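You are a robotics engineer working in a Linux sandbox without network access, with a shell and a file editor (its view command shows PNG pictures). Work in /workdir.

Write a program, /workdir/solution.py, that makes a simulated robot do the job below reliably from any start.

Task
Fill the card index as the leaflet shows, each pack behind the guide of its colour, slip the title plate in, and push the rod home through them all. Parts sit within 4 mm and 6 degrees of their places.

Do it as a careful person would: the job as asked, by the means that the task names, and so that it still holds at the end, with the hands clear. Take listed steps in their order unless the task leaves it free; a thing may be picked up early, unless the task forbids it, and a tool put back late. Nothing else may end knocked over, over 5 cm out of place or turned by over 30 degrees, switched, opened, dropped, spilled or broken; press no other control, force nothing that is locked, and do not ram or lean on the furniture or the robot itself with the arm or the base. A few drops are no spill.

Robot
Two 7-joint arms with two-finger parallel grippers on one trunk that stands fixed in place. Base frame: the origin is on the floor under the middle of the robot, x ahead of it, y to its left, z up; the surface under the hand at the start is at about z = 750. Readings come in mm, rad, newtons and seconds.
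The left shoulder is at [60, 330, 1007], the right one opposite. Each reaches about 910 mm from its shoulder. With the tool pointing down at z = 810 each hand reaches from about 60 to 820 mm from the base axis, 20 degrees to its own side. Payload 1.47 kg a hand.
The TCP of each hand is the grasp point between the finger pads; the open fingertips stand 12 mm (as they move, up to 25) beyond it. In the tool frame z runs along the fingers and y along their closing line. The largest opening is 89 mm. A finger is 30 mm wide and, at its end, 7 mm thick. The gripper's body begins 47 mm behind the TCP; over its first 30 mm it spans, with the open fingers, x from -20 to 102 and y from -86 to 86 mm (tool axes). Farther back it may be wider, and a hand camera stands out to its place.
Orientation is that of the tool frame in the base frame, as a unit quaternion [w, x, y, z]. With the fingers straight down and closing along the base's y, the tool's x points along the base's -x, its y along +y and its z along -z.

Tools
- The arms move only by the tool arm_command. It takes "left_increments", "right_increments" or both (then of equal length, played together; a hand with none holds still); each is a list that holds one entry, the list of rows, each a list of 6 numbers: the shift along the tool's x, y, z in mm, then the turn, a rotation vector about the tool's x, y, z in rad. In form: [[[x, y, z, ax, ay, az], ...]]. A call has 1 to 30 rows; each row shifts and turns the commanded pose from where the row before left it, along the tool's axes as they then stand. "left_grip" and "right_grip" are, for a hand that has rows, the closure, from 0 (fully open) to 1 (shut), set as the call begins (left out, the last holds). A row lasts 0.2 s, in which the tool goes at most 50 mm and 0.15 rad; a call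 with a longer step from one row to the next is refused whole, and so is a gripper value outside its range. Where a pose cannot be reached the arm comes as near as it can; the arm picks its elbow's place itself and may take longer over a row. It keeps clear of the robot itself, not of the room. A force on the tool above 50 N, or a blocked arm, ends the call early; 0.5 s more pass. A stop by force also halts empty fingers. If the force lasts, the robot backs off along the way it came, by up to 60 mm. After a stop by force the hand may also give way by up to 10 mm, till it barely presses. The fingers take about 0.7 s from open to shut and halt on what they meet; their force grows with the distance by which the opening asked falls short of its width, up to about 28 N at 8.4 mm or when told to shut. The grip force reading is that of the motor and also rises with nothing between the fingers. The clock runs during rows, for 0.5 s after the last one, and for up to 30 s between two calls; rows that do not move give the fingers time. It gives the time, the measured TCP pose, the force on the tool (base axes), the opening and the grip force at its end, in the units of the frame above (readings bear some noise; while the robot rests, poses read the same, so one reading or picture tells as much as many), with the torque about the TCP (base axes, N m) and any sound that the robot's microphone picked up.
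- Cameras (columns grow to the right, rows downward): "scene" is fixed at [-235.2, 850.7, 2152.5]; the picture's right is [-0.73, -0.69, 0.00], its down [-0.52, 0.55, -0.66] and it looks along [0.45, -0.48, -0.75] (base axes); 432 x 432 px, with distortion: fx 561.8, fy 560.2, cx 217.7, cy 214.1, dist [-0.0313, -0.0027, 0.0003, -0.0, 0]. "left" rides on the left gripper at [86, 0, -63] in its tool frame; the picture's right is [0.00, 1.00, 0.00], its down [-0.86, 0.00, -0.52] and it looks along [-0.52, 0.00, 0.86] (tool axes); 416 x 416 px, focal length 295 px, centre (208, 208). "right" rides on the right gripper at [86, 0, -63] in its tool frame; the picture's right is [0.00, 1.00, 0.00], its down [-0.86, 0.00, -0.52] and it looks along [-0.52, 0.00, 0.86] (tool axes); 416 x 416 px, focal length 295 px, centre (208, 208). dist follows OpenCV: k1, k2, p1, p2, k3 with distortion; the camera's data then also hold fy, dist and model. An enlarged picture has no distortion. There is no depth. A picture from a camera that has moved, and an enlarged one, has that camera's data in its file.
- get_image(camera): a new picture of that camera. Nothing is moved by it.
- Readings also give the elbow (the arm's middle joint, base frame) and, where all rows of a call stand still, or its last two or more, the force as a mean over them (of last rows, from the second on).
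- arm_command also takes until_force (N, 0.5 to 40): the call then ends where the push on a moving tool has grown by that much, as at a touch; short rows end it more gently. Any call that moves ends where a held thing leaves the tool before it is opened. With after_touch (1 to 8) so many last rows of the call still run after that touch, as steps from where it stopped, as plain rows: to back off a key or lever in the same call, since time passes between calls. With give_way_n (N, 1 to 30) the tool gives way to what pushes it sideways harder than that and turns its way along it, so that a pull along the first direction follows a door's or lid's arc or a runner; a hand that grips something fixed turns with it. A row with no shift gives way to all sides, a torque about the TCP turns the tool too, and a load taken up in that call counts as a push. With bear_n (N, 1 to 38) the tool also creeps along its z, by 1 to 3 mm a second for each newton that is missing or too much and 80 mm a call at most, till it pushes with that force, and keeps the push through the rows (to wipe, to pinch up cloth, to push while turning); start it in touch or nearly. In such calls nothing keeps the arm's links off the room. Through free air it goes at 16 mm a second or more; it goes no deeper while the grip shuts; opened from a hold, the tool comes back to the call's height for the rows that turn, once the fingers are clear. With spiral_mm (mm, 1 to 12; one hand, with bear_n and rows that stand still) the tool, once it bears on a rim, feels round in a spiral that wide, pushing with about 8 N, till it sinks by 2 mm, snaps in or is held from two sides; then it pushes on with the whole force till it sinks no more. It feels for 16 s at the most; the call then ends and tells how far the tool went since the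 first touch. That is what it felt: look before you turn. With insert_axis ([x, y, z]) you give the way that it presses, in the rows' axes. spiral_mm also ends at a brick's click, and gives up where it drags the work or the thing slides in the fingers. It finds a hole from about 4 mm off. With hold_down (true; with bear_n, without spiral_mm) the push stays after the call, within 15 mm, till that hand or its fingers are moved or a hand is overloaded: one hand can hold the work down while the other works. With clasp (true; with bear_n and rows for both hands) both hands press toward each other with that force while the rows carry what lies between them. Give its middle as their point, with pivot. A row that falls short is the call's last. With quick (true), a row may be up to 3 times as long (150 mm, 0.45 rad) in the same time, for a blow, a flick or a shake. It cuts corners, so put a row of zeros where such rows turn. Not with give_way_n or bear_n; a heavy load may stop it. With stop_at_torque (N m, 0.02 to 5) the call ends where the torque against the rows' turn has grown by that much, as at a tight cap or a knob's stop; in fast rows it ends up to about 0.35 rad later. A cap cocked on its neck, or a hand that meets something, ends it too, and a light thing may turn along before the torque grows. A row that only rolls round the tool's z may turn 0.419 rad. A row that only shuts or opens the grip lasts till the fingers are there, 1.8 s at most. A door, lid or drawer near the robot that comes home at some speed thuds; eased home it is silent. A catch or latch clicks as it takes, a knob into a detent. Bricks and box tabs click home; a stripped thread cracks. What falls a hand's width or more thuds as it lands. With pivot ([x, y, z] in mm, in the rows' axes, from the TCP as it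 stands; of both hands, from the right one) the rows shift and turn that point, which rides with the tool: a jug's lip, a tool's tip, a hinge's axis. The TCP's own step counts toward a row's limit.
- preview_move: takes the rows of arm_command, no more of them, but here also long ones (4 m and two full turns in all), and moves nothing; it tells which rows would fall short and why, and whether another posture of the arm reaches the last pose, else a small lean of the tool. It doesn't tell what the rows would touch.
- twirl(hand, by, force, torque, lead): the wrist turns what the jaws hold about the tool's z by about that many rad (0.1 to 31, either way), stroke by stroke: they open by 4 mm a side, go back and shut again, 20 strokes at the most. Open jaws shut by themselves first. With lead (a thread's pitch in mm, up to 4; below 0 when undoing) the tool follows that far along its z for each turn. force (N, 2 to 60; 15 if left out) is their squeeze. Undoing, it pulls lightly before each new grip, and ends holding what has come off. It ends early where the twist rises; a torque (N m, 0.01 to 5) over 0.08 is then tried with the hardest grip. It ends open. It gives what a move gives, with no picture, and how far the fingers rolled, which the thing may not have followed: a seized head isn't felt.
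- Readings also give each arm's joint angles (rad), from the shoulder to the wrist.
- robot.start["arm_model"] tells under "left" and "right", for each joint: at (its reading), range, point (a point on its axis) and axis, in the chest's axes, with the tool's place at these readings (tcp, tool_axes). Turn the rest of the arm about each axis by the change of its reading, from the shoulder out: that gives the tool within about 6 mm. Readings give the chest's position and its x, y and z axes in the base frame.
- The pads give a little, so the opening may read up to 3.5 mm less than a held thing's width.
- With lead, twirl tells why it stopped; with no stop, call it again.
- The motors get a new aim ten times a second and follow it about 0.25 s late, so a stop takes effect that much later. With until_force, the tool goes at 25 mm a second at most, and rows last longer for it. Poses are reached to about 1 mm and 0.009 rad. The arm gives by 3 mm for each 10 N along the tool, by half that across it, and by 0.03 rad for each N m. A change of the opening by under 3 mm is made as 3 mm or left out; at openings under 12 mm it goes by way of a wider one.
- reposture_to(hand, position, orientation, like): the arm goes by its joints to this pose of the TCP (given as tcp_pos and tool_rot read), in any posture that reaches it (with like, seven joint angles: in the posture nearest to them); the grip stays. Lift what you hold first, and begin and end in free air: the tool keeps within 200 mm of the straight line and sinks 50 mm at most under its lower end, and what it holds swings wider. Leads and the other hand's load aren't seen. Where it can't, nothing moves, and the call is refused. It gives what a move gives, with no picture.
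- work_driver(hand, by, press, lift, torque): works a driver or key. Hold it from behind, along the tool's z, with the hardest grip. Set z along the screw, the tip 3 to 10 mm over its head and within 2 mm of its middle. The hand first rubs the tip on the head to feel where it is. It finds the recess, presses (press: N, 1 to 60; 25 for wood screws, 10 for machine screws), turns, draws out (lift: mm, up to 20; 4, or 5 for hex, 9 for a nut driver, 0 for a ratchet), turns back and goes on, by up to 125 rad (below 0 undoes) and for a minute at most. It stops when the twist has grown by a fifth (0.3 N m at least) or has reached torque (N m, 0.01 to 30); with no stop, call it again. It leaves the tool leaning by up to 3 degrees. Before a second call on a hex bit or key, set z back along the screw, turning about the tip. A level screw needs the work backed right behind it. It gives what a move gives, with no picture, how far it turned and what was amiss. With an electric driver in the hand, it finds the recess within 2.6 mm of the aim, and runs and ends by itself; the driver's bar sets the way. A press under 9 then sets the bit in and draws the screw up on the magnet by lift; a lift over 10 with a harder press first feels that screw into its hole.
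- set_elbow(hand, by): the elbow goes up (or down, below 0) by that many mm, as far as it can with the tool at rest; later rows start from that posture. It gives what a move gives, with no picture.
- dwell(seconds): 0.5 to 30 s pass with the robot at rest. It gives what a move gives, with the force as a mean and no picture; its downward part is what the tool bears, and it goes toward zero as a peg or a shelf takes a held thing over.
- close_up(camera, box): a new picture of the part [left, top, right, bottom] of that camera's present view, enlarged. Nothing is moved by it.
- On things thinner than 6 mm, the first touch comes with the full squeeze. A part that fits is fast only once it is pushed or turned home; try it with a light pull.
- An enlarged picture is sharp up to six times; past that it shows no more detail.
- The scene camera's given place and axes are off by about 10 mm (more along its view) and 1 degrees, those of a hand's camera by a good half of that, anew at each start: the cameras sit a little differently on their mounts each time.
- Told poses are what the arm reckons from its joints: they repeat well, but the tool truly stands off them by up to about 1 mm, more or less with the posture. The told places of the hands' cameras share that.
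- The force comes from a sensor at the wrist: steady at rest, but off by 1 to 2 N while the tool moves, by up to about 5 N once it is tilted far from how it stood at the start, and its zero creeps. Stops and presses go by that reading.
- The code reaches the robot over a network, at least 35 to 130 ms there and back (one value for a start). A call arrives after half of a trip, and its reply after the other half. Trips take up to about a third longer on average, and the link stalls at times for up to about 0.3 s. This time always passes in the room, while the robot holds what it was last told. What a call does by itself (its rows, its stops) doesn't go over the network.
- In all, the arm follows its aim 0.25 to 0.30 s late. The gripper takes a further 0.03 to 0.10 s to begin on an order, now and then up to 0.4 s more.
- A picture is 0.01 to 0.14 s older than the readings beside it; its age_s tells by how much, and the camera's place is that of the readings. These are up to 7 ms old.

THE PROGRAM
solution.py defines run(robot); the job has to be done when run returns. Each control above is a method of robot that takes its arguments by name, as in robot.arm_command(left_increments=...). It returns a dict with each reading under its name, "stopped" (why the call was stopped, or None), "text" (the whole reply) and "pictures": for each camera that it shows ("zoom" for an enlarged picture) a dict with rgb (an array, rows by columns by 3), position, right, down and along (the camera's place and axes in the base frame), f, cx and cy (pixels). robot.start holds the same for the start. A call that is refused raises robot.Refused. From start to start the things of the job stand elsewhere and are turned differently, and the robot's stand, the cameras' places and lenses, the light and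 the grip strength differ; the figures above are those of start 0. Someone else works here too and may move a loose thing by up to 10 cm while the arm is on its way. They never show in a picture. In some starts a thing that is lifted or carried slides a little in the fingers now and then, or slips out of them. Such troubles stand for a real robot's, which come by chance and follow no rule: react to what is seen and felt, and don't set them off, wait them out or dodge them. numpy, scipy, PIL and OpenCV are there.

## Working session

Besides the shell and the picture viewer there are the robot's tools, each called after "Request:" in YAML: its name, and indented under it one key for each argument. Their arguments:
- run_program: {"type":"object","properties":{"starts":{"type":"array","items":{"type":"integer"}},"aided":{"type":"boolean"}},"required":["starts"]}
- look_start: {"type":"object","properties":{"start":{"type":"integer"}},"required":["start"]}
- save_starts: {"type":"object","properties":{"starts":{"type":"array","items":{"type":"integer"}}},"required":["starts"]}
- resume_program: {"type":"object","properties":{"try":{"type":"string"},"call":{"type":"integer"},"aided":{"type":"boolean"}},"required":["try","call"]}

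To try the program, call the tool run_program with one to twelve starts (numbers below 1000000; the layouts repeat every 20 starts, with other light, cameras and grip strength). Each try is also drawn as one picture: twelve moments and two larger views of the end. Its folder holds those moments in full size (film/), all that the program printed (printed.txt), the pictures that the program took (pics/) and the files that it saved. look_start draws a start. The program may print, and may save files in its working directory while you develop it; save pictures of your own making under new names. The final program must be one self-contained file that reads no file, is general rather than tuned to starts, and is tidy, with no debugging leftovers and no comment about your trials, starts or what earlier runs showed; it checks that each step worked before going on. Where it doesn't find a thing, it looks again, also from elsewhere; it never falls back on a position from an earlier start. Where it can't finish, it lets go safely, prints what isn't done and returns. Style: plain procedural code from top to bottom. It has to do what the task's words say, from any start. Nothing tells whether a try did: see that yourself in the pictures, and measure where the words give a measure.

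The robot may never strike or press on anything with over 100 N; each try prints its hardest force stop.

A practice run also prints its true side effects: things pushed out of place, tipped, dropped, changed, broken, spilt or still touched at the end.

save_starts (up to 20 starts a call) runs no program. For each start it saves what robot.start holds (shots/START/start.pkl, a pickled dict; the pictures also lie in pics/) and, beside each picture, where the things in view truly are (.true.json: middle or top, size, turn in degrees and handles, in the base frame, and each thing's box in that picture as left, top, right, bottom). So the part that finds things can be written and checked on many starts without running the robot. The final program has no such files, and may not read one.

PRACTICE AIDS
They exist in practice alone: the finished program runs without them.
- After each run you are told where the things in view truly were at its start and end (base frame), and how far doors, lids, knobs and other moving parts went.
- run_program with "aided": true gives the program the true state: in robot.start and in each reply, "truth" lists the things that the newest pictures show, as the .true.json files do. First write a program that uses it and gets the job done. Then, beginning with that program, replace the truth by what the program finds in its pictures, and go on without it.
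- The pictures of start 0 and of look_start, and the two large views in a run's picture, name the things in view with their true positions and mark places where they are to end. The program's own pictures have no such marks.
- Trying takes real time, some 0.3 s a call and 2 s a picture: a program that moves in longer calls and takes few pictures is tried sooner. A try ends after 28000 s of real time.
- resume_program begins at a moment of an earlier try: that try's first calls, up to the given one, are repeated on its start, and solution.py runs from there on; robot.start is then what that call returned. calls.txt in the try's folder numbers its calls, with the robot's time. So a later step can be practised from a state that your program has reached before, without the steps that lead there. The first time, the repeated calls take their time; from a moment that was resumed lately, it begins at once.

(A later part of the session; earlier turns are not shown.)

```bash
cd /workdir && cat src/c_fit.py src/d_arms.py
```

```text
# ---------------------------------------------------------------- fitting shapes to pictures

def shades(logs):
    """Brightness, red over blue, and green over both."""
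    r, g, b = np.moveaxis(logs, 2, 0)
    return np.dstack([(r + g + b) / 3, r - b, g - (r + b) / 2])


def view_of(picture, eye):
    """A picture taken from the camera pose `eye`: `tones` serve for edges, `colours` are against the table's."""
    rgb = np.asarray(picture['rgb'], np.float32)
    smooth = cv2.GaussianBlur(rgb, (0, 0), 0.5)
    colours = shades(np.log(smooth + 4))
    colours -= np.median(colours[colours[..., 0] >= np.percentile(colours[..., 0], 60)], axis=0)
    return SimpleNamespace(rgb=rgb, tones=shades(np.log(smooth + 20)) * np.float32([1, 0.7, 0.8]), colours=colours,
                           eye=eye, f=picture['f'], hands=[], centre=np.array([picture['cx'], picture['cy']]) - 0.5)


def project(view, points):
    """Pixels of these points, and which of them lie in the picture."""
    local = apply(inverse(view.eye), points)
    pixels = view.f * local[..., :2] / np.maximum(local[..., 2:], 1) + view.centre
    rows, columns = view.rgb.shape[:2]
    return pixels, (local[..., 2] > 20) & ((pixels > 3) & (pixels < (columns - 4, rows - 4))).all(-1)


def sample(image, pixels):
    return cv2.remap(image, pixels.astype(np.float32), None, cv2.INTER_LINEAR,
                     borderMode=cv2.BORDER_REPLICATE)


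def unhidden(view, points, solids):
    """Which points the camera sees past the solids, each a pair of shape and pose."""
    seen = project(view, points)[1]
    for shape, T in list(solids) + view.hands:
        starts = apply(inverse(T), points[seen])[:, None]
        rays = apply(inverse(T), view.eye[:3, 3]) - starts + 1e-9
        a, b = (shape.blocks[:, 0] + 0.1 - starts) / rays, (shape.blocks[:, 1] - 0.1 - starts) / rays
        enter, leave = np.minimum(a, b).max(2), np.maximum(a, b).min(2)
        seen[seen] = ~((enter < leave) & (leave > 0) & (enter < 1)).any(1)
    return seen


def trace(view, shape, T, others):
    """The visible edge points: pixels, normals, and how a nudge of the shape moves them across."""
    points, along, radius = shape.edges[:, :3], shape.edges[:, 3:6], shape.edges[:, 6:]
    rays = points - apply(inverse(T), view.eye[:3, 3])
    across = np.cross(along, rays / np.linalg.norm(rays, axis=1, keepdims=True))
    slant = np.linalg.norm(across, axis=1, keepdims=True) + 1e-9
    points = points + radius * across / slant
    keep = unhidden(view, apply(T, points), [(shape, T), *others]) & (slant[:, 0] > 0.2)
    points, across = points[keep], (across / slant)[keep]
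    to_eye = inverse(view.eye) @ T
    planes = across @ to_eye[:3, :3].T
    flat = np.linalg.norm(planes[:, :2], axis=1, keepdims=True)
    scale = view.f / apply(to_eye, points)[:, 2:] / flat
    return (project(view, apply(T, points))[0], planes[:, :2] / flat,
            scale * np.c_[across, np.cross(points, across)])


def edge_peaks(view, pixels, normals, offsets):
    """Strength (0 to 1) and exact offset of the picture's edges along each normal."""
    line = pixels[:, None] + offsets[:, None] * normals[:, None]
    sideways = normals[:, None, ::-1] * (1, -1)
    profile = sum(sample(view.tones, line + k * sideways) for k in (-1.4, 0, 1.4)) / 3
    slope = np.linalg.norm(gaussian_filter1d(profile, 1.1, axis=1, order=1), axis=2) * 2
    before, after = np.roll(slope, 1, 1), np.roll(slope, -1, 1)
    peak = (slope > before) & (slope >= after)
    peak[:, [0, -1]] = False
    exact = offsets + 0.25 * (before - after) / np.minimum(before + after - 2 * slope, -1e-9) * peak
    return peak * slope ** 2 / (slope ** 2 + 0.025 ** 2), exact


def measure_edges(views, shape, T, others, reach):
    offsets = np.arange(-reach, reach + 0.1, 0.5)
    found = []
    for view in views:
        pixels, normals, gains = trace(view, shape, T, others)
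        if len(pixels):
            found.append((gains, *edge_peaks(view, pixels, normals, offsets)))
    return [np.vstack(column) for column in zip(*found)]


def search(views, shape, T, others, slack):
    """The nudge, within the slack, that lays the most model edges on picture edges."""
    reach = 60
    found = measure_edges(views, shape, T, others, reach)
    if not found:
        return np.zeros(6)
    random = np.random.default_rng(0)
    chosen = random.permutation(len(found[0]))[:400]
    gains, peaks = found[0][chosen], found[1][chosen]
    first = np.arange(len(gains)) * peaks.shape[1] + 2 * reach
    stiffness = gains.T @ gains / len(gains)
    steps = np.vstack([np.zeros(6), random.normal(size=(2500, 6)) * slack * 1.2])
    widest = np.clip(np.sqrt(np.diag(stiffness) @ slack ** 2) / 3, 1.0, 4.0)
    for width in np.geomspace(widest, 0.7, 7):
        near = np.minimum(gaussian_filter1d(peaks, 2 * width, axis=1) * 5 * width, 1)
        near -= 0.6 * gaussian_filter1d(near, 6 * width, axis=1)
        cells = first + np.clip(np.rint(2 * steps @ gains.T), -2 * reach, 2 * reach).astype(int)
        score = near.ravel()[cells].mean(1) - 0.004 * ((steps / slack) ** 2).sum(1)
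        best = steps[np.argsort(-score)[:50]]
        scatter = np.linalg.inv(stiffness / (0.6 * width) ** 2 + np.diag(4 / slack ** 2))
        tries = random.multivariate_normal(np.zeros(6), scatter, (20, 50)) * random.random((20, 50, 1)) * 1.5
        steps = np.vstack([best, (best + tries).reshape(-1, 6)])
    return steps[0]


def fit(views, shape, guess, slack, others=()):
    """The shape's pose in these views, near the guess, and the share of its edges that is seen there."""
    T = nudged(guess, search(views, shape, guess, others, slack))
    share = 0.0
    for width in (1.5, 1.0, 0.7, 0.6):
        found = measure_edges(views, shape, T, others, 5)
        if not found or len(found[0]) < 12:
            return guess, 0.0
        gains, peaks, offsets = found
        step, moved = np.zeros(6), between(guess, T)
        for _ in range(4):
            match = peaks * np.exp(-0.5 * ((offsets - (gains @ step)[:, None]) / width) ** 2)
            best = np.arange(len(gains)), match.argmax(1)
            weighted = gains.T * match[best]
            step = np.linalg.solve(weighted @ gains + np.diag(2 / slack ** 2),
                                   weighted @ offsets[best] - 2 * moved / slack ** 2)
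        T, share = nudged(T, step), match[best].mean()
    return T, share


# ---------------------------------------------------------------- finding shapes anywhere on the table

PAINTS = {'wood': (-0.7, 0.55, 0), 'brass': (-0.7, 1.0, 0.28), 'black': (-1.6, -0.05, 0), 'red': (-0.9, 1.05, -0.27),
          'orange': (-0.9, 0.95, 0.05), 'green': (-0.9, 0, 0.3), 'pink': (-0.9, 0.33, -0.24),
          'blue': (-0.9, -0.47, 0), 'yellow': (-0.9, 0.85, 0.27), 'grey': (-0.9, 0.03, 0),
          'table': (-0.4, 0, 0)}
TABLE = 750.0
CELL = 3.0
GRID = np.dstack(np.meshgrid(np.arange(150, 1000, CELL), np.arange(-650, 700, CELL), indexing='ij'))


def likeness(colours, paint):
    return np.exp(-0.5 * (((colours - PAINTS[paint]) / (0.8, 0.27, 0.1)) ** 2).sum(-1))


def painted(views, shape, T, paint, others=()):
    """How well (0 to 1) the pictures show this paint where the shape would be."""
    points, samples = apply(T, core(shape, 400)), [[0.0]]
    for view in views:
        pixels = project(view, points[unhidden(view, points, others)])[0]
        if len(pixels):
            samples.append(likeness(sample(view.colours, pixels[None])[0], paint))
    return np.concatenate(samples).mean()


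def ground_plan(views, height, paint=None):
    """A level plane at this height: its likeness to the paint, or else its edges, each as its doubled angle."""
    points = np.dstack([GRID, np.full(GRID.shape[:2], height)])
    total, count = 0, 0
    for view in views:
        pixels = project(view, points)[0]
        seen = unhidden(view, points.reshape(-1, 3), ()).reshape(GRID.shape[:2])
        if paint:
            plan = likeness(sample(view.colours, pixels), paint)
        else:
            flat = sample(cv2.GaussianBlur(view.tones, (0, 0), 0.6), pixels)
            edges = ((cv2.Sobel(flat, -1, 0, 1) + 1j * cv2.Sobel(flat, -1, 1, 0)) ** 2).sum(2)
            plan = edges / (abs(edges) + 0.3 ** 2)
        total, count = total + seen * plan, count + seen
    return (total / np.maximum(count, min(len(views), 1.5))).astype(np.complex64)


def sweep(views, shape, paint, others):
    """The likeliest poses of a shape on a free part of the table, by its level edges and its paint, if any."""
    sky = SimpleNamespace(eye=pose((0, 0, 5000), turn(X, 180)), f=1.0, centre=50, rgb=np.zeros((100, 100)), hands=[])
    edges = shape.edges[(shape.edges[:, 5] == 0) & (shape.edges[:, 2] > 3)]
    edges = edges[unhidden(sky, edges[:, :3] + 0.3 * Z, [(shape, pose())])]
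    edges = edges[np.random.default_rng(0).permutation(len(edges))[:120]]
    inner = core(shape, len(edges) // 4 if paint else 0)
    margin = int(np.linalg.norm(bounds(shape), axis=1).max() / CELL) + 5
    levels = {z: np.pad(ground_plan(views, TABLE + z), margin) for z in set(edges[:, 2].round())}
    plans = [levels[z] for z in edges[:, 2].round()]
    if paint:
        plans += [np.pad(ground_plan(views, TABLE + inner[:, 2].mean(), paint), margin)] * len(inner)
    rows, columns = GRID.shape[:2]
    yaws = np.arange(-180.0, 180, 3)
    scores = np.zeros((len(yaws), rows, columns), np.float32)
    for score, yaw in zip(scores, yaws):
        cells = np.rint(np.vstack([edges[:, :3], inner]) @ turn(Z, yaw).T / CELL).astype(int) + margin
        normals = np.exp(-2j * (np.arctan2(edges[:, 4], edges[:, 3]) + np.radians(yaw + 90)))
        for plan, (i, j, _), weight in zip(plans, cells, np.complex64([*normals, *[1.5] * len(inner)])):
            score += (plan[i:i + rows, j:j + columns] * weight).real
    ground = np.c_[GRID.reshape(-1, 2), np.full(rows * columns, TABLE + 4)]
    for other, T in others:
        scores[:, inside(bounds(other)[None], apply(inverse(T), ground)).reshape(rows, columns)] = 0
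    poses = []
    for _ in range(6):
        k, i, j = np.unravel_index(scores.argmax(), scores.shape)
        poses.append(pose((*GRID[i, j], TABLE), turn(Z, yaws[k])))
        scores[abs(wrap(yaws - yaws[k])) < 15, max(i - 5, 0):i + 6, max(j - 5, 0):j + 6] = 0
    return poses


# ---------------------------------------------------------------- the arms

STILL = [0.0] * 6
MOUNT = pose((86.1, 0, -63), turn(Y, -31.13) @ turn(Z, 90))
LEFT = SimpleNamespace(name='left', side=1)
RIGHT = SimpleNamespace(name='right', side=-1)


class Trouble(Exception):
    """A step that did not work."""


def connect(robot):
    chest = pose(robot.start['chest position'], np.array(robot.start['chest axes']).T)
    for arm, other in ((LEFT, RIGHT), (RIGHT, LEFT)):
        model = robot.start['arm_model'][arm.name]
        axes = np.array(model['axis']) @ chest[:3, :3].T
        arm.robot, arm.other, arm.mount = robot, other, MOUNT
        arm.zero, arm.range = np.array(model['at']), np.array(model['range'])
        arm.points = apply(chest, model['point'])
        arm.axes = axes / np.linalg.norm(axes, axis=1, keepdims=True)
        arm.tool_at_zero = chest @ pose(model['tcp'], np.array(model['tool_axes']).T)
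    read(robot.start)
    LEFT.aim, RIGHT.aim = LEFT.tool, RIGHT.tool


def read(reply):
    """Notes a reply's readings and tells why its call was stopped, if it was."""
    for arm in (LEFT, RIGHT):
        if arm.name + '_tcp_pos' in reply:
            axes = Rotation.from_quat(reply[arm.name + '_tool_rot'], scalar_first=True).as_matrix()
            arm.tool = pose(reply[arm.name + '_tcp_pos'], axes)
            arm.force = np.array(reply[arm.name + '_ft_force'], float)
            arm.opening = reply[arm.name + '_grip_width']
            arm.joints = np.array(reply[arm.name + '_joint angles'])
    return reply['stopped']


def pointing(heading, lean=0.0):
    """Tool axes with the camera facing this way; a lean tips the fingers toward where it faces."""
    return turn(Z, heading) @ turn(Y, 180 - lean)


def solve_joints(arm, goal, twist):
    """Joint angles that reach the goal with this twist of the upper arm, and the elbow's place."""
    joints, free = np.array([0.5, 0, twist, 1.5, 0, 1.3, 0]), [0, 1, 3, 4, 5, 6]
    for _ in range(50):
        T, points, axes = np.eye(4), [], []
        turns = Rotation.from_rotvec(arm.axes * (joints - arm.zero)[:, None]).as_matrix()
        for point, axis, R in zip(arm.points, arm.axes, turns):
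            points.append(apply(T, point))
            axes.append(T[:3, :3] @ axis)
            T = T @ pose(point - R @ point, R)
        T = T @ arm.tool_at_zero
        miss = np.r_[(goal - T)[:3, 3] / 300, Rotation.from_matrix(goal[:3, :3] @ T[:3, :3].T).as_rotvec()]
        if abs(miss).max() < 1e-3:
            return joints, points[3]
        gains = np.c_[np.cross(axes, T[:3, 3] - np.array(points)) / 300, axes][free].T
        step = gains.T @ np.linalg.solve(gains @ gains.T + 1e-3 * np.eye(6), miss)
        joints[free] += step * min(1, 0.4 / abs(step).max())
        joints[6] = np.radians(wrap(np.degrees(joints[6])))
        joints[:6] = np.clip(joints[:6], arm.range[:6, 0] + 0.05, arm.range[:6, 1] - 0.05)
    return None, None


def posture(arm, goal):
    """Joint angles for the goal that keep the elbow tucked in and the wrist off its stop, or None."""
    for twist in (0, 0.3, 0.6):
        joints, elbow = solve_joints(arm, goal, twist)
        if joints is None:
            return None
        if arm.side * (elbow[1] - arm.points[0, 1]) < 70 and abs(joints[6]) < arm.range[6, 1] - 0.15:
            return joints
    return None


def in_reach(arm, *goals):
    return all(posture(arm, goal) is not None for goal in goals)


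def can_follow(arm, goals):
    """Whether the arm can go through these poses without a change of posture."""
    before = None
    for goal in goals:
        joints = posture(arm, goal)
        if joints is None or (before is not None and abs(joints - before).max() > 1.5):
            return False
        before = joints
    return True


def drawn_in(arm, goal, outward=X):
    """The goal, or if it is at the end of the arm's reach, a place a little short of it."""
    for back in range(0, 100, 20):
        if in_reach(arm, shifted(goal, (15 - back) * outward)):
            break
    return shifted(goal, -back * outward)


def rows_between(start, goal, pace):
    """Rows for a straight move, at `pace` mm a row with turns to match."""
    rotation = between(start, goal)[3:]
    shift = (goal - start)[:3, 3]
    count = int(max(np.linalg.norm(shift) / pace, np.linalg.norm(rotation) / min(0.14, pace / 200))) + 1
    axes = start[:3, :3] @ Rotation.from_rotvec(np.outer(np.arange(count), rotation / count)).as_matrix()
    return [np.r_[R.T @ shift / count, rotation / count].tolist() for R in axes]


def play(arm, rows, **options):
    for first in range(0, len(rows), 30):
        stopped = read(arm.robot.arm_command(**{arm.name + '_increments': [rows[first:first + 30]]}, **options))
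        if stopped:
            return stopped
    return None


def glide(arm, *goals, pace=40, **options):
    """Moves straight through the goals; tells why it stopped short, if it did.

    Rows add to the commanded pose, `arm.aim`, which the measured one only roughly follows."""
    rows = [row for start, goal in zip((arm.aim, *goals), goals) for row in rows_between(start, goal, pace)]
    stopped = play(arm, rows + [STILL], **options)
    precise = not stopped and apart(arm.aim, goals[-1])[0] < 60 and apart(arm.tool, goals[-1])[0] < 1.5
    arm.aim = nudged(goals[-1], 0.3 * between(goals[-1], arm.tool)) if precise else arm.tool
    return stopped or ('out of reach' if apart(arm.tool, goals[-1])[0] > 6 else None)


def move(arm, *goals, pace=40):
    """A move through free air."""
    stopped = glide(arm, *goals, pace=pace)
    if stopped:
        raise Trouble(f'the {arm.name} hand did not get there ({stopped})')


def settle(arm, goal, tip=(0, 0, 0)):
    """Comes down to the goal, and again if the tool's point `tip` is off: the joints ignore tiny steps."""
    move(arm, goal, pace=15)
    for _ in range(3):
        if np.linalg.norm((apply(arm.tool, tip) - apply(goal, tip))[:2]) < 0.55:
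            return
        move(arm, shifted(goal, 6 * Z), goal, pace=4)


def swing(arm, goal):
    """A wide move by the joints to a place high over the table; if there is no way, half of it is made straight."""
    rise(arm)
    joints = posture(arm, goal)
    if joints is None:
        raise Trouble(f'out of the {arm.name} arm\'s reach')
    quaternion = Rotation.from_matrix(goal[:3, :3]).as_quat(scalar_first=True)
    for _ in range(4):
        try:
            stopped = read(arm.robot.reposture_to(hand=arm.name, position=goal[:3, 3].tolist(),
                                                  orientation=quaternion.tolist(), like=joints.tolist()))
        except arm.robot.Refused:
            glide(arm, nudged(arm.aim, between(arm.aim, goal) / 2))
            continue
        arm.aim = arm.tool
        if stopped:
            raise Trouble(f'the {arm.name} arm was stopped ({stopped})')
        return
    raise Trouble(f'the {arm.name} arm finds no way')


def rise(arm):
    if arm.tool[2, 3] < 990:
        high = shifted(arm.aim, (1000 - arm.aim[2, 3]) * Z)
        if glide(arm, high, pace=25) and arm.tool[2, 3] < 990:
            move(arm, drawn_in(arm, high), pace=25)


def set_jaws(arm, opening):
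    play(arm, [STILL] * 2, **{arm.name + '_grip': float(np.clip(1 - (opening + 1) / 90, 0, 1)) if opening else 1.0})


def look(arm, at=None):
    """A picture from this hand: the whole view, or enlarged to just hold the points `at`."""
    read(arm.robot.dwell(seconds=0.5))
    eye = arm.tool @ arm.mount
    lens = arm.robot.start['pictures'][arm.name]
    size = len(lens['rgb'])
    side = size
    if at is not None:
        local = apply(inverse(eye), at)
        pixels = np.clip(lens['f'] * local[:, :2] / np.maximum(local[:, 2:], 1) + (lens['cx'], lens['cy']), 0, size)
        side = np.clip(np.ptp(pixels, axis=0).max() + 30, size / 4, size)
    if side > 0.9 * size:
        picture = arm.robot.get_image(camera=arm.name)['pictures'][arm.name]
    else:
        corner = np.clip((pixels.min(0) + pixels.max(0) - side) / 2, 0, size - side)
        box = np.r_[corner, corner + side].round().tolist()
        picture = arm.robot.close_up(camera=arm.name, box=box)['pictures']['zoom']
    view = view_of(picture, eye)
    view.arm, view.tool = arm, arm.tool
    view.hands = [(hand_shape(hand.opening, 2.5, whole=hand is not arm), hand.tool) for hand in (LEFT, RIGHT)]
    return view
```

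```bash
cd /workdir && cat src/e_things.py src/f_survey.py
```

```text
# ---------------------------------------------------------------- the things of the job

FINGERTIP = 24.0
CARRY = 120.0
COLOURS = ('orange', 'green', 'pink', 'blue', 'yellow', 'grey')  # as in the leaflet, from the back to the front
TABS = (37.5, 22.5, 7.5, -7.5, -22.5, -37.5)
PACK_GRIPS = (0, 3.5, -11.5, -26.5, 26.5, 11.5)  # clear of the tab behind


def thing(name, shape, paint, base=None, local=None, **more):
    """`local` is its pose on its `base`: a stand, the case, an arm, or None for the room."""
    return SimpleNamespace(name=name, shape=shape, paint=paint, base=base, local=local, fallen=False, tries=0, haunts=[],
                           **more)


def card(name, shape, paint, base, local, seat, grip_x, lowest, leans=(0,)):
    """A part that is held by its faces at the top; `lowest` is how far down the fingertips may go in the case."""
    _, thickness, height = np.ptp(bounds(shape), axis=0)
    grips = [pose((grip_x, 0, height - 11), pointing(180, lean)) @ pose(-FINGERTIP * Z) for lean in leans]
    return thing(name, shape, paint, base, local, seat=pose(seat), grips=grips, thickness=thickness, lowest=lowest,
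                 rim=76.0 if shape is PLATE else 51.6)


table = SimpleNamespace(edge=None)
case = thing('case', CASE, 'wood')
rack = thing('rack', RACK, None)
sorter = thing('sorter', SORTER, None)
cradle = thing('cradle', CRADLE, 'wood')
rod = thing('rod', ROD, 'brass', cradle, pose((0, -7, 20)))
stop = card('back stop', STOP, 'black', None, None, (0, 193.6, 8), 0, 60.5, leans=(-18, -30, -42))
plate = card('title plate', PLATE, 'red', sorter, SORTER_SLOTS[6], (0, -1.7, 49), 0, 89.5)
packs = [card(f'{colour} pack', PACK, colour, rack, RACK_SLOTS[k], (0, 173.8 - 28 * k, 8), PACK_GRIPS[k], 88 if k else 80)
         for k, colour in enumerate(COLOURS)]
guides = [card(f'{colour} guide', guide_shape(tab), colour, sorter, SORTER_SLOTS[k], (0, 159.8 - 28 * k, 8), tab, 89.5)
          for k, (colour, tab) in enumerate(zip(COLOURS, TABS))]
CARDS = [stop, *[part for pair in zip(packs, guides) for part in pair], plate]
THINGS = [case, rack, sorter, cradle, rod, *CARDS]


def where(item):
    """A thing's pose in the room, or None if it has not been found."""
    if item.base is None:
        return item.local
    base = item.base.tool if in_hand(item) else where(item.base)
    return None if base is None else base @ item.local


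def put(item, T, base=None):
    item.base, item.local = base, pose()
    item.local = T if base is None else inverse(where(item)) @ T


def lose(item):
    """Notes that a thing is no longer where it was thought to be."""
    item.last = where(item)
    item.base, item.local, item.fallen = None, None, True


def in_hand(item):
    return item.base is LEFT or item.base is RIGHT


def riders(item):
    return [part for part in THINGS if part.base is item]


def loaded(item):
    return joined((item.shape, pose()), *[(part.shape, part.local) for part in riders(item)])


def found_things():
    return [item for item in THINGS if where(item) is not None]


def scenery(*but):
    """Everything else that has been found, as solids that may hide an edge."""
    return [(item.shape, where(item)) for item in found_things() if not any(item is other for other in but)]


def corners(item):
    low, high = bounds(item.shape)
    return apply(where(item), [np.where(pick, high, low) for pick in np.ndindex(2, 2, 2)])


def upright(T, about=(0, 0, 0)):
    """The pose stood upright about one of its points."""
    axes = turn(Z, yaw_of(T))
    return pose(apply(T, about) - axes @ about, axes)


def grasp(arm, item, goal, grip, distance, width):
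    """Comes at a thing along the fingers from this distance, shuts the jaws on it and checks their opening."""
    opening = arm.opening
    settle(arm, goal @ pose(-distance * Z), FINGERTIP * Z)
    if glide(arm, goal, pace=3, until_force=4):
        move(arm, goal @ pose(-distance * Z), pace=8)
        raise Trouble(f'the fingers met something at the {item.name}')
    set_jaws(arm, 0)
    if abs(arm.opening - width) > 1.5 + 0.03 * width:
        set_jaws(arm, opening)
        move(arm, goal @ pose(-distance * Z), pace=8)
        raise Trouble(f'the fingers missed the {item.name}')
    item.base, item.local, item.arm = arm, inverse(grip), arm
    item.haunts.append(goal @ item.local)


def let_go(arm):
    """Sets what the hand holds down on a free part of the table, and opens."""
    for item in riders(arm):
        if arm.opening > 1:
            low = corners(item).mean(0) * (1, 1, 0) + corners(item)[:, 2].min() * Z
            ways = [(table.edge + x, y, TABLE) - low for x, y in product(range(130, 300, 40), range(-400, 401, 50))]
            ways.sort(key=lambda way: np.linalg.norm(way) / 10 - min(gap(item.shape, shifted(where(item), way),
                                                                         scenery(item)), 40))
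            way = next((way for way in ways if in_reach(arm, shifted(arm.aim, way + CARRY * Z))), -low[2] * Z + TABLE * Z)
            glide(arm, shifted(arm.aim, max(way[2] + CARRY, 0) * Z), shifted(arm.aim, way + CARRY * Z),
                  shifted(arm.aim, way), pace=5, until_force=8)
        set_jaws(arm, min(arm.opening + 15, 89))
        put(item, where(item))
    rise(arm)


# ---------------------------------------------------------------- looking over the table

def rest(arm):
    """Takes a hand high over its own side of the table, well away from the case."""
    across = 0 if where(case) is None else arm.side * apply(where(case), (0, 107, 0))[1]
    place = (450, arm.side * np.clip(across + 330, 290, 460), 1100)
    if riders(arm):
        rise(arm)
        move(arm, pose(place, arm.aim[:3, :3]))
    else:
        swing(arm, pose(place, pointing(180, -10)))


def aimed(arm, target, axes, distance):
    """The tool pose from which this hand's camera looks at the target."""
    return pose(target - apply(pose(axes=axes) @ arm.mount, distance * Z), axes)


def overview(ahead=490):
    """Pictures of the whole table from the hands that are free."""
    views = []
    for arm in sorted((RIGHT, LEFT), key=lambda arm: arm.tool[0, 3], reverse=True):
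        rest(arm)
    for arm in (RIGHT, LEFT):
        if not riders(arm):
            for y in (370, 110):
                glide(arm, pose((ahead, y * arm.side, 1180), pointing(180, -35)))
                views.append(look(arm))
            rest(arm)
    return views


def best_match(item, views, slack):
    """The likeliest pose on the table for a thing with all that it carries, and its merit (0 if unlikely)."""
    shape = loaded(item)
    middle = pose(bounds(item.shape).mean(0))
    half_turn = middle @ pose(axes=turn(Z, 180)) @ inverse(middle)
    mark = plate if plate.base is item else rod if rod.base is item else item
    guesses = sweep(views, shape, item.paint, scenery(item, *riders(item)))
    options = []
    for guess in guesses + [T @ half_turn for T in guesses[:3]]:
        if (item is rack or item is stop) and abs(yaw_of(guess)) > 90:
            guess = guess @ half_turn
        T, share = fit(views, shape, guess, slack)
        tint = painted(views, mark.shape, T if mark is item else T @ mark.local, mark.paint) if mark.paint else 1
        options.append((T, share * np.sqrt(tint) * (share > 0.42 and tint > 0.12)))
    return max(options, key=lambda option: option[1])


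def locate(item, views=None):
    """Finds a thing in these views, or else in new ones from here and there."""
    for ahead in (490, 400, 560):
        views = views or overview(ahead)
        if LEFT.mount is MOUNT:
            options = [best_match(item, [view for view in views if view.arm is arm], spread(5, 5, 5, 0.6, 0.6, 2))
                       for arm in (LEFT, RIGHT)]
        else:
            options = [best_match(item, views, spread(4, 4, 1, 0.2, 0.2, 2))]
        T, merit = max(options, key=lambda option: option[1])
        if merit > 0:
            put(item, pose((*T[:2, 3], TABLE), turn(Z, yaw_of(T))))
            return views
        views = None
    raise Trouble(f'the {item.name} is nowhere to be seen')


def circle(arm, target, distance, at=None):
    """Views of a point from all round."""
    views = []
    rest(arm.other)
    for heading in 180 - 30 * arm.side + np.array([-105, -35, 35, 105]):
        goals = [aimed(arm, target, turn(Y, -tilt) @ pointing(heading), distance) for tilt in (20, 32, 44)]
        goals = [goal for goal in goals if in_reach(arm, goal)]
        if goals:
            swing(arm, goals[0])
            views.append(look(arm, at))
    return views


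def calibrate(arm):
    """Finds how the camera really sits on the hand, from views of the case."""
    middle = pose((0, 107, 40))
    tools, sightings = [], []
    for view in circle(arm, (case.local @ middle)[:3, 3], 310):
        T, share = fit([view], CASE, case.local, spread(7, 7, 7, 1, 1, 2))
        if share > 0.55:
            tools.append(view.tool)
            sightings.append(inverse(view.eye) @ T @ middle)
    if len(tools) < 3:
        raise Trouble(f'the {arm.name} camera could not be checked against the case')

    def misfit(x):
        T = nudged(case.local, (x[6], x[7], 0, 0, 0, x[8])) @ middle
        return np.ravel([between(T, tool @ nudged(MOUNT, x[:6]) @ seen) / spread(0.3, 0.3, 0.4, 0.2, 0.2, 0.1)
                         for tool, seen in zip(tools, sightings)])

    x = least_squares(misfit, np.zeros(9), loss='soft_l1', x_scale='jac').x
    arm.mount = nudged(MOUNT, x[:6])
    case.local = nudged(case.local, (x[6], x[7], 0, 0, 0, x[8]))


def sort_out(parts, views):
    """Tells by their colours which part stands in which slot of a stand."""
    slots = [(part.local, where(part), scenery(part)) for part in parts]
    match = np.array([[painted(views, part.shape, T, part.paint, others) for _, T, others in slots] for part in parts])
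    rows, columns = linear_sum_assignment(np.log(match + 0.01), maximize=True)
    if match[rows, columns].min() < 0.08:
        raise Trouble('the colours cannot be told apart')
    for part, column in zip(parts, columns):
        part.local = slots[column][0]


def table_edge(views):
    """How far ahead the table begins: the plainest line that runs across before the stands."""
    lines = gaussian_filter1d(ground_plan(views, TABLE).real[:, abs(GRID[0, :, 1]) < 400].mean(1), 1.5)
    ahead = GRID[:, 0, 0]
    return ahead[np.argmax(lines * (ahead < min(rack.local[0, 3], sorter.local[0, 3]) - 70))]


def survey():
    """Finds everything on the table and checks both cameras."""
    views = locate(case)
    for arm in (RIGHT, LEFT):
        if arm.mount is MOUNT:
            calibrate(arm)
    for view in views:
        view.eye = view.tool @ view.arm.mount
    for item in (rack, sorter, cradle, stop):
        views = locate(item, views)
    sort_out(packs, views)
    sort_out(guides, views)
    table.edge = table_edge(views)


def track(view):
    """Measures the case anew; if it is gone, finds it and has the step begun again."""
    T, share = fit([view], CASE, upright(case.local), spread(3, 3, 1, 0.15, 0.15, 1.2), scenery(case))
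    if share < 0.48:
        locate(case)
        raise Trouble('the case was not where it had stood')
    case.local = T


def look_on(arm, points):
    """A picture from the hand that only watches, brought in line with the working hand's by the case."""
    view = look(arm, points)
    T, share = fit([view], CASE, case.local, spread(2.5, 2.5, 1.5, 0.3, 0.3, 0.5), scenery(case))
    if share < 0.45:
        locate(case)
        raise Trouble('the case was not where it had stood')
    view.eye = case.local @ inverse(T) @ view.eye
    return view
```

```bash
cd /workdir && cat src/f_tfallen.py src/f_uregrip.py
```

```text
# ---------------------------------------------------------------- finding a part that has fallen

def known_scene(view, others):
    """Pixel by pixel: the depth of the known things, the likeness to their paint, and whether they have an edge."""
    rows, columns = np.indices(view.rgb.shape[:2], np.float32)
    rays = np.array([(columns - view.centre[0]) / view.f, (rows - view.centre[1]) / view.f, np.ones_like(rows)])
    depth = (TABLE - view.eye[2, 3]) / np.minimum(np.tensordot(view.eye[2, :3], rays, 1), -0.01)
    expected, faces = likeness(view.colours, 'table'), np.zeros_like(rows)
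    solids = [(item.shape, where(item), item.paint or 'wood') for item in others]
    for shape, T, paint in solids + [(*hand, 'black') for hand in view.hands]:
        eye, before = inverse(T) @ view.eye, depth.copy()
        steps = 1 / np.tensordot(eye[:3, :3] + 1e-9, rays, 1).astype(np.float32)
        for ends in (shape.blocks - eye[:3, 3]).astype(np.float32):
            a, b = ends[:, :, None, None] * steps
            enter, leave = np.minimum(a, b), np.maximum(a, b).min(0)
            front = enter.max(0)
            hit = (front < leave) & (front > 0) & (front < depth)
            depth[hit], faces[hit] = front[hit], faces.max() + 1 + enter[:, hit].argmax(0)
        expected[depth < before] = likeness(view.colours[depth < before], paint)
    return depth, expected, cv2.morphologyEx(faces, cv2.MORPH_GRADIENT, np.ones((5, 5))) > 0


def clues(view, item):
    """What in a view speaks for this thing: its paint and edges where the known things do not explain them."""
    depth, expected, known_edges = known_scene(view, [other for other in found_things() if other is not item])
    paint = likeness(view.colours, item.paint)
    edges = ((cv2.Sobel(view.tones, -1, 1, 0) + 1j * cv2.Sobel(view.tones, -1, 0, 1)) ** 2).sum(2)
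    edges = edges / (abs(edges) + 0.35 ** 2) * np.where(known_edges, 0.2, 1)
    layers = np.dstack([(paint - expected - 0.03) / (paint + expected + 0.1), edges.real, edges.imag])
    return view, np.pad(depth[1:-1, 1:-1], 1), layers.astype(np.float32)


def appraise(evidence, shape, axes, middles, blur):
    """How well each of many poses, given by its axes and its middle, explains the clues."""
    size = np.ptp(bounds(shape), axis=0)
    edges = shape.edges[shape.edges[:, 4] == 0] if size[1] < size[0] else shape.edges
    edges = edges[np.linspace(0, len(edges) - 1, 48).astype(int)]
    points = np.float32(np.vstack([edges[:, :3], core(shape, 80, 0)]) - bounds(shape).mean(0))
    scores = 0
    for view, depth, layers in evidence:
        layers = cv2.GaussianBlur(layers, (0, 0), blur).reshape(-1, 3)
        R, t = np.float32(view.eye[:3, :3].T @ axes), np.float32((middles - view.eye[:3, 3]) @ view.eye[:3, :3])
        x, y, z = np.moveaxis(R @ points.T + t[..., None], 1, 0)
        column, row = (np.clip(view.f * u / z + c + 0.5, 0, len(depth) - 1).astype(int)
                       for u, c in zip((x, y), view.centre))
        seen = layers[row * len(depth) + column] * (z < depth[row, column] + 3)[..., None]
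        dx, dy, dz = np.moveaxis(R @ np.float32(edges[:, 3:6].T), 1, 0)
        along = dx - dz * x[:, :48] / z[:, :48] + 1j * (dy - dz * y[:, :48] / z[:, :48])
        lines = -(along ** 2 / (abs(along) + 0.01) * (seen[:, :48, 1] - 1j * seen[:, :48, 2])).real.mean(1)
        facing = abs(np.einsum('nij,ni->nj', R, t / np.linalg.norm(t, axis=1, keepdims=True))) @ (size.min() / size)
        scores = scores + facing * seen[:, 48:, 0].mean(1) + 0.5 * np.sqrt(blur) * lines
    return scores / len(evidence)


def candidates(evidence, item, near, count=6000):
    """Likely poses of a thing that fell near this place: one search each for lying, standing and leaning."""
    random, middle = np.random.default_rng(item.tries), bounds(item.shape).mean(0)
    poses = []
    for tilt, tilts, heights in ((90 * (item is not rod), 0, (4, 4)), (0, 12, (middle[2], 85)), (45, 90, (10, 90))):
        angles = np.c_[random.uniform(0, 360, count), random.normal(tilt, tilts, count),
                       180 * random.integers(0, 2, count) * (tilt > 0) + random.normal(0, tilts, count)]
        axes = Rotation.from_euler('ZXY', angles, degrees=True).as_matrix()
        middles = np.c_[random.normal(near[:2], 60, (count, 2)), TABLE + random.uniform(*heights, count)]
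        for blur in np.geomspace(6, 1.2, 14):
            best = np.argsort(-appraise(evidence, item.shape, axes, middles, blur))[:60]
            steps = random.normal(size=(900, 6)) * random.random((900, 1)) * blur
            steps[:60] = 0
            best = np.tile(best, 15)
            axes = Rotation.from_rotvec(0.06 * steps[:, 3:]).as_matrix() @ axes[best]
            middles = middles[best] + 2.5 * steps[:, :3]
        poses.append(pose(middles[0], axes[0]) @ pose(-middle))
    return poses


def markings(item):
    """The shape with its hole, or the plate with its title, which tell how it is turned."""
    holes = [ring(y, 4.75, 12) for y in item.shape.blocks[0, :, 1]]
    title = [stroke((-22, -1.2, z), (22, -1.2, z)) for z in (18, 22)]
    return shape_of(item.shape.blocks, item.shape.edges, *(title if item is plate else [] if item is rod else holes))


def right_way_round(views, item, T):
    """Of the four ways a thing can fill an outline, the one that the views show, or else the one that it had."""
    middle, options = pose(item.shape.blocks[0].mean(0) * Z), []
    for flip in (np.eye(3), turn(X, 180), turn(Y, 180), turn(Z, 180)):
        flipped = T @ middle @ pose(axes=flip) @ inverse(middle)
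        found = measure_edges(views, markings(item), flipped, scenery(item), 2)
        shown = (found[1].max(1) - 0.55).sum() if found else 0
        options.append((shown + np.diag(flipped[:3, :3].T @ item.last[:3, :3]) @ (2, 2, 8), flipped))
    return max(options, key=lambda option: option[0])[1]


def spot(views, item, near, guesses):
    """The pose of a fallen thing in these views, or None."""
    evidence, middle, options = [clues(view, item) for view in views], bounds(item.shape).mean(0), []
    for guess in guesses + candidates(evidence, item, near):
        T = right_way_round(views, item, fit(views, item.shape, guess, spread(3, 3, 3, 3, 3, 3), scenery(item))[0])
        T, share = fit(views, item.shape, T, spread(2, 2, 2, 2, 2, 2), scenery(item))
        if share > 0.5 and painted(views, item.shape, T, item.paint, scenery(item)) > 0.15:
            options.append((appraise(evidence, item.shape, T[None, :3, :3], apply(T, [middle]), 1.2)[0], T))
    return max(options, key=lambda option: option[0])[1] if options else None


def seek(item):
    """Looks for a fallen thing from all round where it was last, then farther off, and then once more closely."""
    for arm in (LEFT, RIGHT):
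        rise(arm)
        set_jaws(arm, 89)
    guesses = [item.last, *item.haunts[-1:]] + ([] if item is rod else [case.local @ item.seat])
    for aside in (0 * X, 130 * Y, -130 * Y, -110 * X, 110 * X):
        near = apply(item.last, bounds(item.shape).mean(0)) * (1, 1, 0) + aside + (TABLE + 40) * Z
        arm = LEFT if near[1] > 0 else RIGHT
        views = circle(arm, near, 360)
        T = spot(views, item, near, guesses) if views else None
        if T is not None:
            break
    else:
        raise Trouble(f'the {item.name} is nowhere to be seen')
    put(item, T)
    views += circle(arm, corners(item).mean(0), 300, corners(item))
    rest(arm)
    for stand in (case, rack, sorter):
        T, share = fit(views, stand.shape, upright(stand.local), spread(2, 2, 0.3, 0.1, 0.1, 1), scenery(stand))
        if share > 0.5:
            stand.local = T
    T = right_way_round(views, item, item.local)
    put(item, fit(views, item.shape, T, spread(2, 2, 2, 2, 2, 2), scenery(item))[0])


# ---------------------------------------------------------------- taking up a part that has fallen

def grips_on(item):
    """The ways to hold a thing, each as the tool's pose on it, the width between the jaws, and how awkward it is."""
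    if item is rod:
        return [(pose((0, y, 0), turn(Y, roll) @ pointing(90)) @ pose((depth - FINGERTIP) * Z), 4.9, -y / 60 - depth / 4)
                for y, roll, depth in product((-44, -60, -76), range(0, 360, 15), (7, 5))]
    width, thickness, height = np.ptp(item.shape.blocks[0], axis=0)
    grips = [(grip, thickness, 0) for grip in item.grips]
    for share, heading in product(np.linspace(-1, 1, 5), (0, 180)):
        for edge, lean, depth in product((0, 90, 180, 270), range(-60, 61, 20), (11, 6)):
            along, out = (height, width) if edge % 180 else (width, height)
            pinch = pose((share * (along / 2 - 15), 0, out / 2 - depth), pointing(heading, lean))
            grip = pose(height / 2 * Z, turn(Y, edge)) @ pinch @ pose(-FINGERTIP * Z)
            grips.append((grip, thickness, 0.2 + 0.4 * abs(share) + abs(lean) / 100 + (depth < 11)))
        for face, lean, depth in product((90, -90), (-25, 0, 25), (9.5, min(thickness + 1.2, 7))):
            pinch = pose((share * (width / 2 - 15), 0, thickness / 2 - depth), pointing(heading, lean))
            grip = pose(height / 2 * Z, turn(X, face)) @ pinch @ pose(-fingertip(height) * Z)
            in_the_way = 1 - min(abs(grip[0, 3] - item.grips[0][0, 3]) / 50, 1)
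            grips.append((grip, height, 1.2 - depth / 10 + abs(lean) / 60 + 0.5 * in_the_way))
    return grips


def release_height(part, grip):
    """How high in the case the part's foot is when the fingertips are as low as they may go."""
    tips = apply(grip, [(-15, 0, FINGERTIP), (15, 0, FINGERTIP)])[:, 2].min()
    return max(part.lowest - tips, part.seat[2, 3] + 0.7)


def fileable(part, grip, arm=None):
    """Whether a part that is held like this can be lowered well into its slot; given an arm, also by that arm."""
    height = release_height(part, grip)
    if grip[2, 2] > -0.7 or height > part.rim - 15:
        return False
    low = upright(case.local) @ pose((0, part.seat[1, 3], height)) @ grip
    clear = gap(hand_shape(part.thickness + 9), low, [(loaded(case), upright(case.local))]) > 1
    return clear and (arm is None or in_reach(arm, low, shifted(low, (CARRY - height) * Z)))


def aloft(arm, tool):
    """The tool, turned as it is, high up and drawn in toward the robot."""
    return pose((*(tool[:2, 3] + (400, 100 * arm.side)) / 2, 1050), tool[:3, :3])


def way_in(goal):
    """Tool poses down to a place before the goal, and on along the fingers."""
    start = goal @ pose(-45 * Z)
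    return [shifted(start, up * Z) for up in (80, 50, 25, 0)] + [goal @ pose(-back * Z) for back in (30, 15, 0)]


def plan_pick(item):
    """The arm, grip, width and opening that take up a fallen thing with the fewest changes of hand, or None."""
    T, solids, random, options = where(item), scenery(), np.random.default_rng(item.tries), []
    top = [(SimpleNamespace(blocks=block(table.edge, 2000, -2000, 2000, 0, TABLE)[None]), pose())]
    for (grip, width, awkward), spare in product(grips_on(item), (14, 7)):
        goal, opening = T @ grip, min(width + spare, 89)
        if goal[2, 2] > 0 or gap(hand_shape(opening), goal, top) < 0:
            continue
        room = gap(hand_shape(opening), goal, solids)
        for arm in [] if room < 1 else [RIGHT] if item is rod else [LEFT, RIGHT]:
            changes = 0 if item is rod or fileable(item, grip) else 2 if grip[2, 2] < -0.35 else 1
            stance = 1.5 * goal[2, 2] - 0.3 * goal[0, 2] - arm.side * goal[1, 3] / 500
            cost = changes + awkward + stance + 3 / room + 0.2 * item.tries * random.random()
            options.append((cost, changes, arm, grip, width, opening))
    for _, changes, arm, grip, width, opening in sorted(options, key=lambda option: option[0]):
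        way = way_in(T @ grip)
        if (all(gap(hand_shape(opening), tool, solids) > 1 for tool in way)
                and (changes or item is rod or fileable(item, grip, arm))
                and can_follow(arm, [aloft(arm, way[0]), *way[::3], shifted(way[-1], 90 * Z)])):
            return arm, grip, width, opening
    return None


def drag_clear(item):
    """Draws a lying thing toward open table, with the shut fingers on its face."""
    T, others, options = where(item), scenery(item), []
    touch = apply(T, item.shape.blocks[0].mean(0)) + FINGERTIP * Z
    for arm, angle, heading in product((LEFT, RIGHT), range(0, 360, 30), (90, 180, 270)):
        way = [length * turn(Z, angle) @ X for length in (0, 10, 25, 45, 70)]
        tools = [pose(touch + step, pointing(heading)) for step in way]
        rooms = [gap(item.shape, shifted(T, step), others) for step in way]
        if (tools[-1][0, 3] > table.edge + 50 and all(gap(hand_shape(0), tool, others) > 2 for tool in tools)
                and in_reach(arm, shifted(tools[0], 130 * Z), tools[-1])):
            options.append((5 * min(rooms) + min(rooms[-1], 30) + arm.side * touch[1] / 100, arm, tools))
    if not options or abs(T[2, 1]) < 0.6:
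        raise Trouble(f'there is no room to take the {item.name}')
    _, arm, tools = max(options, key=lambda option: option[0])
    rest(arm.other)
    swing(arm, aloft(arm, tools[0]))
    set_jaws(arm, 0)
    move(arm, shifted(tools[0], 130 * Z), shifted(tools[0], 35 * Z), pace=20)
    lose(item)
    glide(arm, shifted(tools[0], -5 * Z), pace=3, until_force=2)
    glide(arm, shifted(arm.aim, (tools[-1] - tools[0])[:3, 3]), pace=3, bear_n=4)
    rise(arm)


def pick_up(item):
    """Takes a fallen thing up as it lies."""
    plan = plan_pick(item)
    if plan is None:
        drag_clear(item)
        raise Trouble(f'the {item.name} had to be drawn clear')
    arm, grip, width, opening = plan
    way = way_in(where(item) @ grip)
    rest(arm.other)
    swing(arm, aloft(arm, way[0]))
    set_jaws(arm, opening)
    move(arm, way[0], way[3], pace=20)
    T, share = fit([look(arm)], item.shape, where(item), spread(1, 1, 1, 0.5, 0.5, 0.5), scenery(item))
    lose(item)
    if share < 0.35:
        raise Trouble(f'the {item.name} has shifted')
    grasp(arm, item, T @ grip, grip, 16, width)
    out = Z - T[:3, 1] * T[2, 1] * (item is not rod and abs(T[2, 1]) < 0.5)
    move(arm, shifted(arm.aim, 50 * out), shifted(arm.aim, 50 * out + 40 * Z), pace=8)


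def plan_handover(part):
    """A grip for the other hand, fit for filing if there is one, and the part's pose where the two hands meet."""
    giver, held, options = part.base, inverse(part.local), []
    solids = [(hand_shape(giver.opening + 14), held)]
    for grip, width, awkward in grips_on(part):
        room = gap(hand_shape(width + 14), grip, solids)
        if width == part.thickness and room > 6 and held[:3, 2] @ grip[:3, 2] < 0.35:
            changes = 0 if fileable(part, grip, giver.other) else 6 if grip[2, 2] < -0.35 else 3
            options.append((changes + awkward + 10 / room, grip))
    for _, grip in sorted(options, key=lambda option: option[0]):
        facing = Rotation.align_vectors(-giver.side * Y, (held - grip)[:3, 2])[0].as_matrix()
        places = [pose((470, 0, 990), turn(Y, angle) @ facing) @ pose(-bounds(part.shape).mean(0))
                  for angle in range(0, 360, 20)]
        for T in sorted(places, key=lambda T: (T @ (held + grip))[:3, 2] @ (-0.3, 0, 1)):
            if (max((T @ held)[2, 2], (T @ grip)[2, 2]) < 0.1 and in_reach(giver, T @ held)
                    and can_follow(giver.other, [T @ grip @ pose(-110 * Z), T @ grip])):
                return grip, T
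    raise Trouble(f'the {part.name} cannot be passed from hand to hand')


def hand_over(part):
    """Passes a part to the other hand, for a better grip."""
    giver, taker = part.base, part.base.other
    grip, T = plan_handover(part)
    rest(taker)
    carry(giver, T @ inverse(part.local))
    swing(taker, where(part) @ grip @ pose(-110 * Z))
    set_jaws(taker, part.thickness + 14)
    for distance, slack in ((100, 3), (40, 1)):
        move(taker, where(part) @ grip @ pose(-distance * Z), pace=15)
        T, share = fit([look(giver), look(taker)], part.shape, where(part), slack * spread(1, 1, 1, 1, 1, 1))
        if share < 0.4:
            move(taker, taker.aim @ pose(-80 * Z))
            raise Trouble(f'the {part.name} is not seen in the fingers')
        put(part, T, giver)
    grasp(taker, part, T @ grip, grip, 16, part.thickness)
    set_jaws(giver, giver.opening + 14)
    move(giver, giver.aim @ pose(-100 * Z), pace=15)
    rest(giver)


def carry(arm, goal):
    """Takes a held thing high over the table to a pose that may be turned any way."""
    if glide(arm, aloft(arm, arm.aim), pace=20) and arm.opening < 1:
        raise Trouble(f'the {arm.name} hand lost what it held')
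    swing(arm, goal)
```

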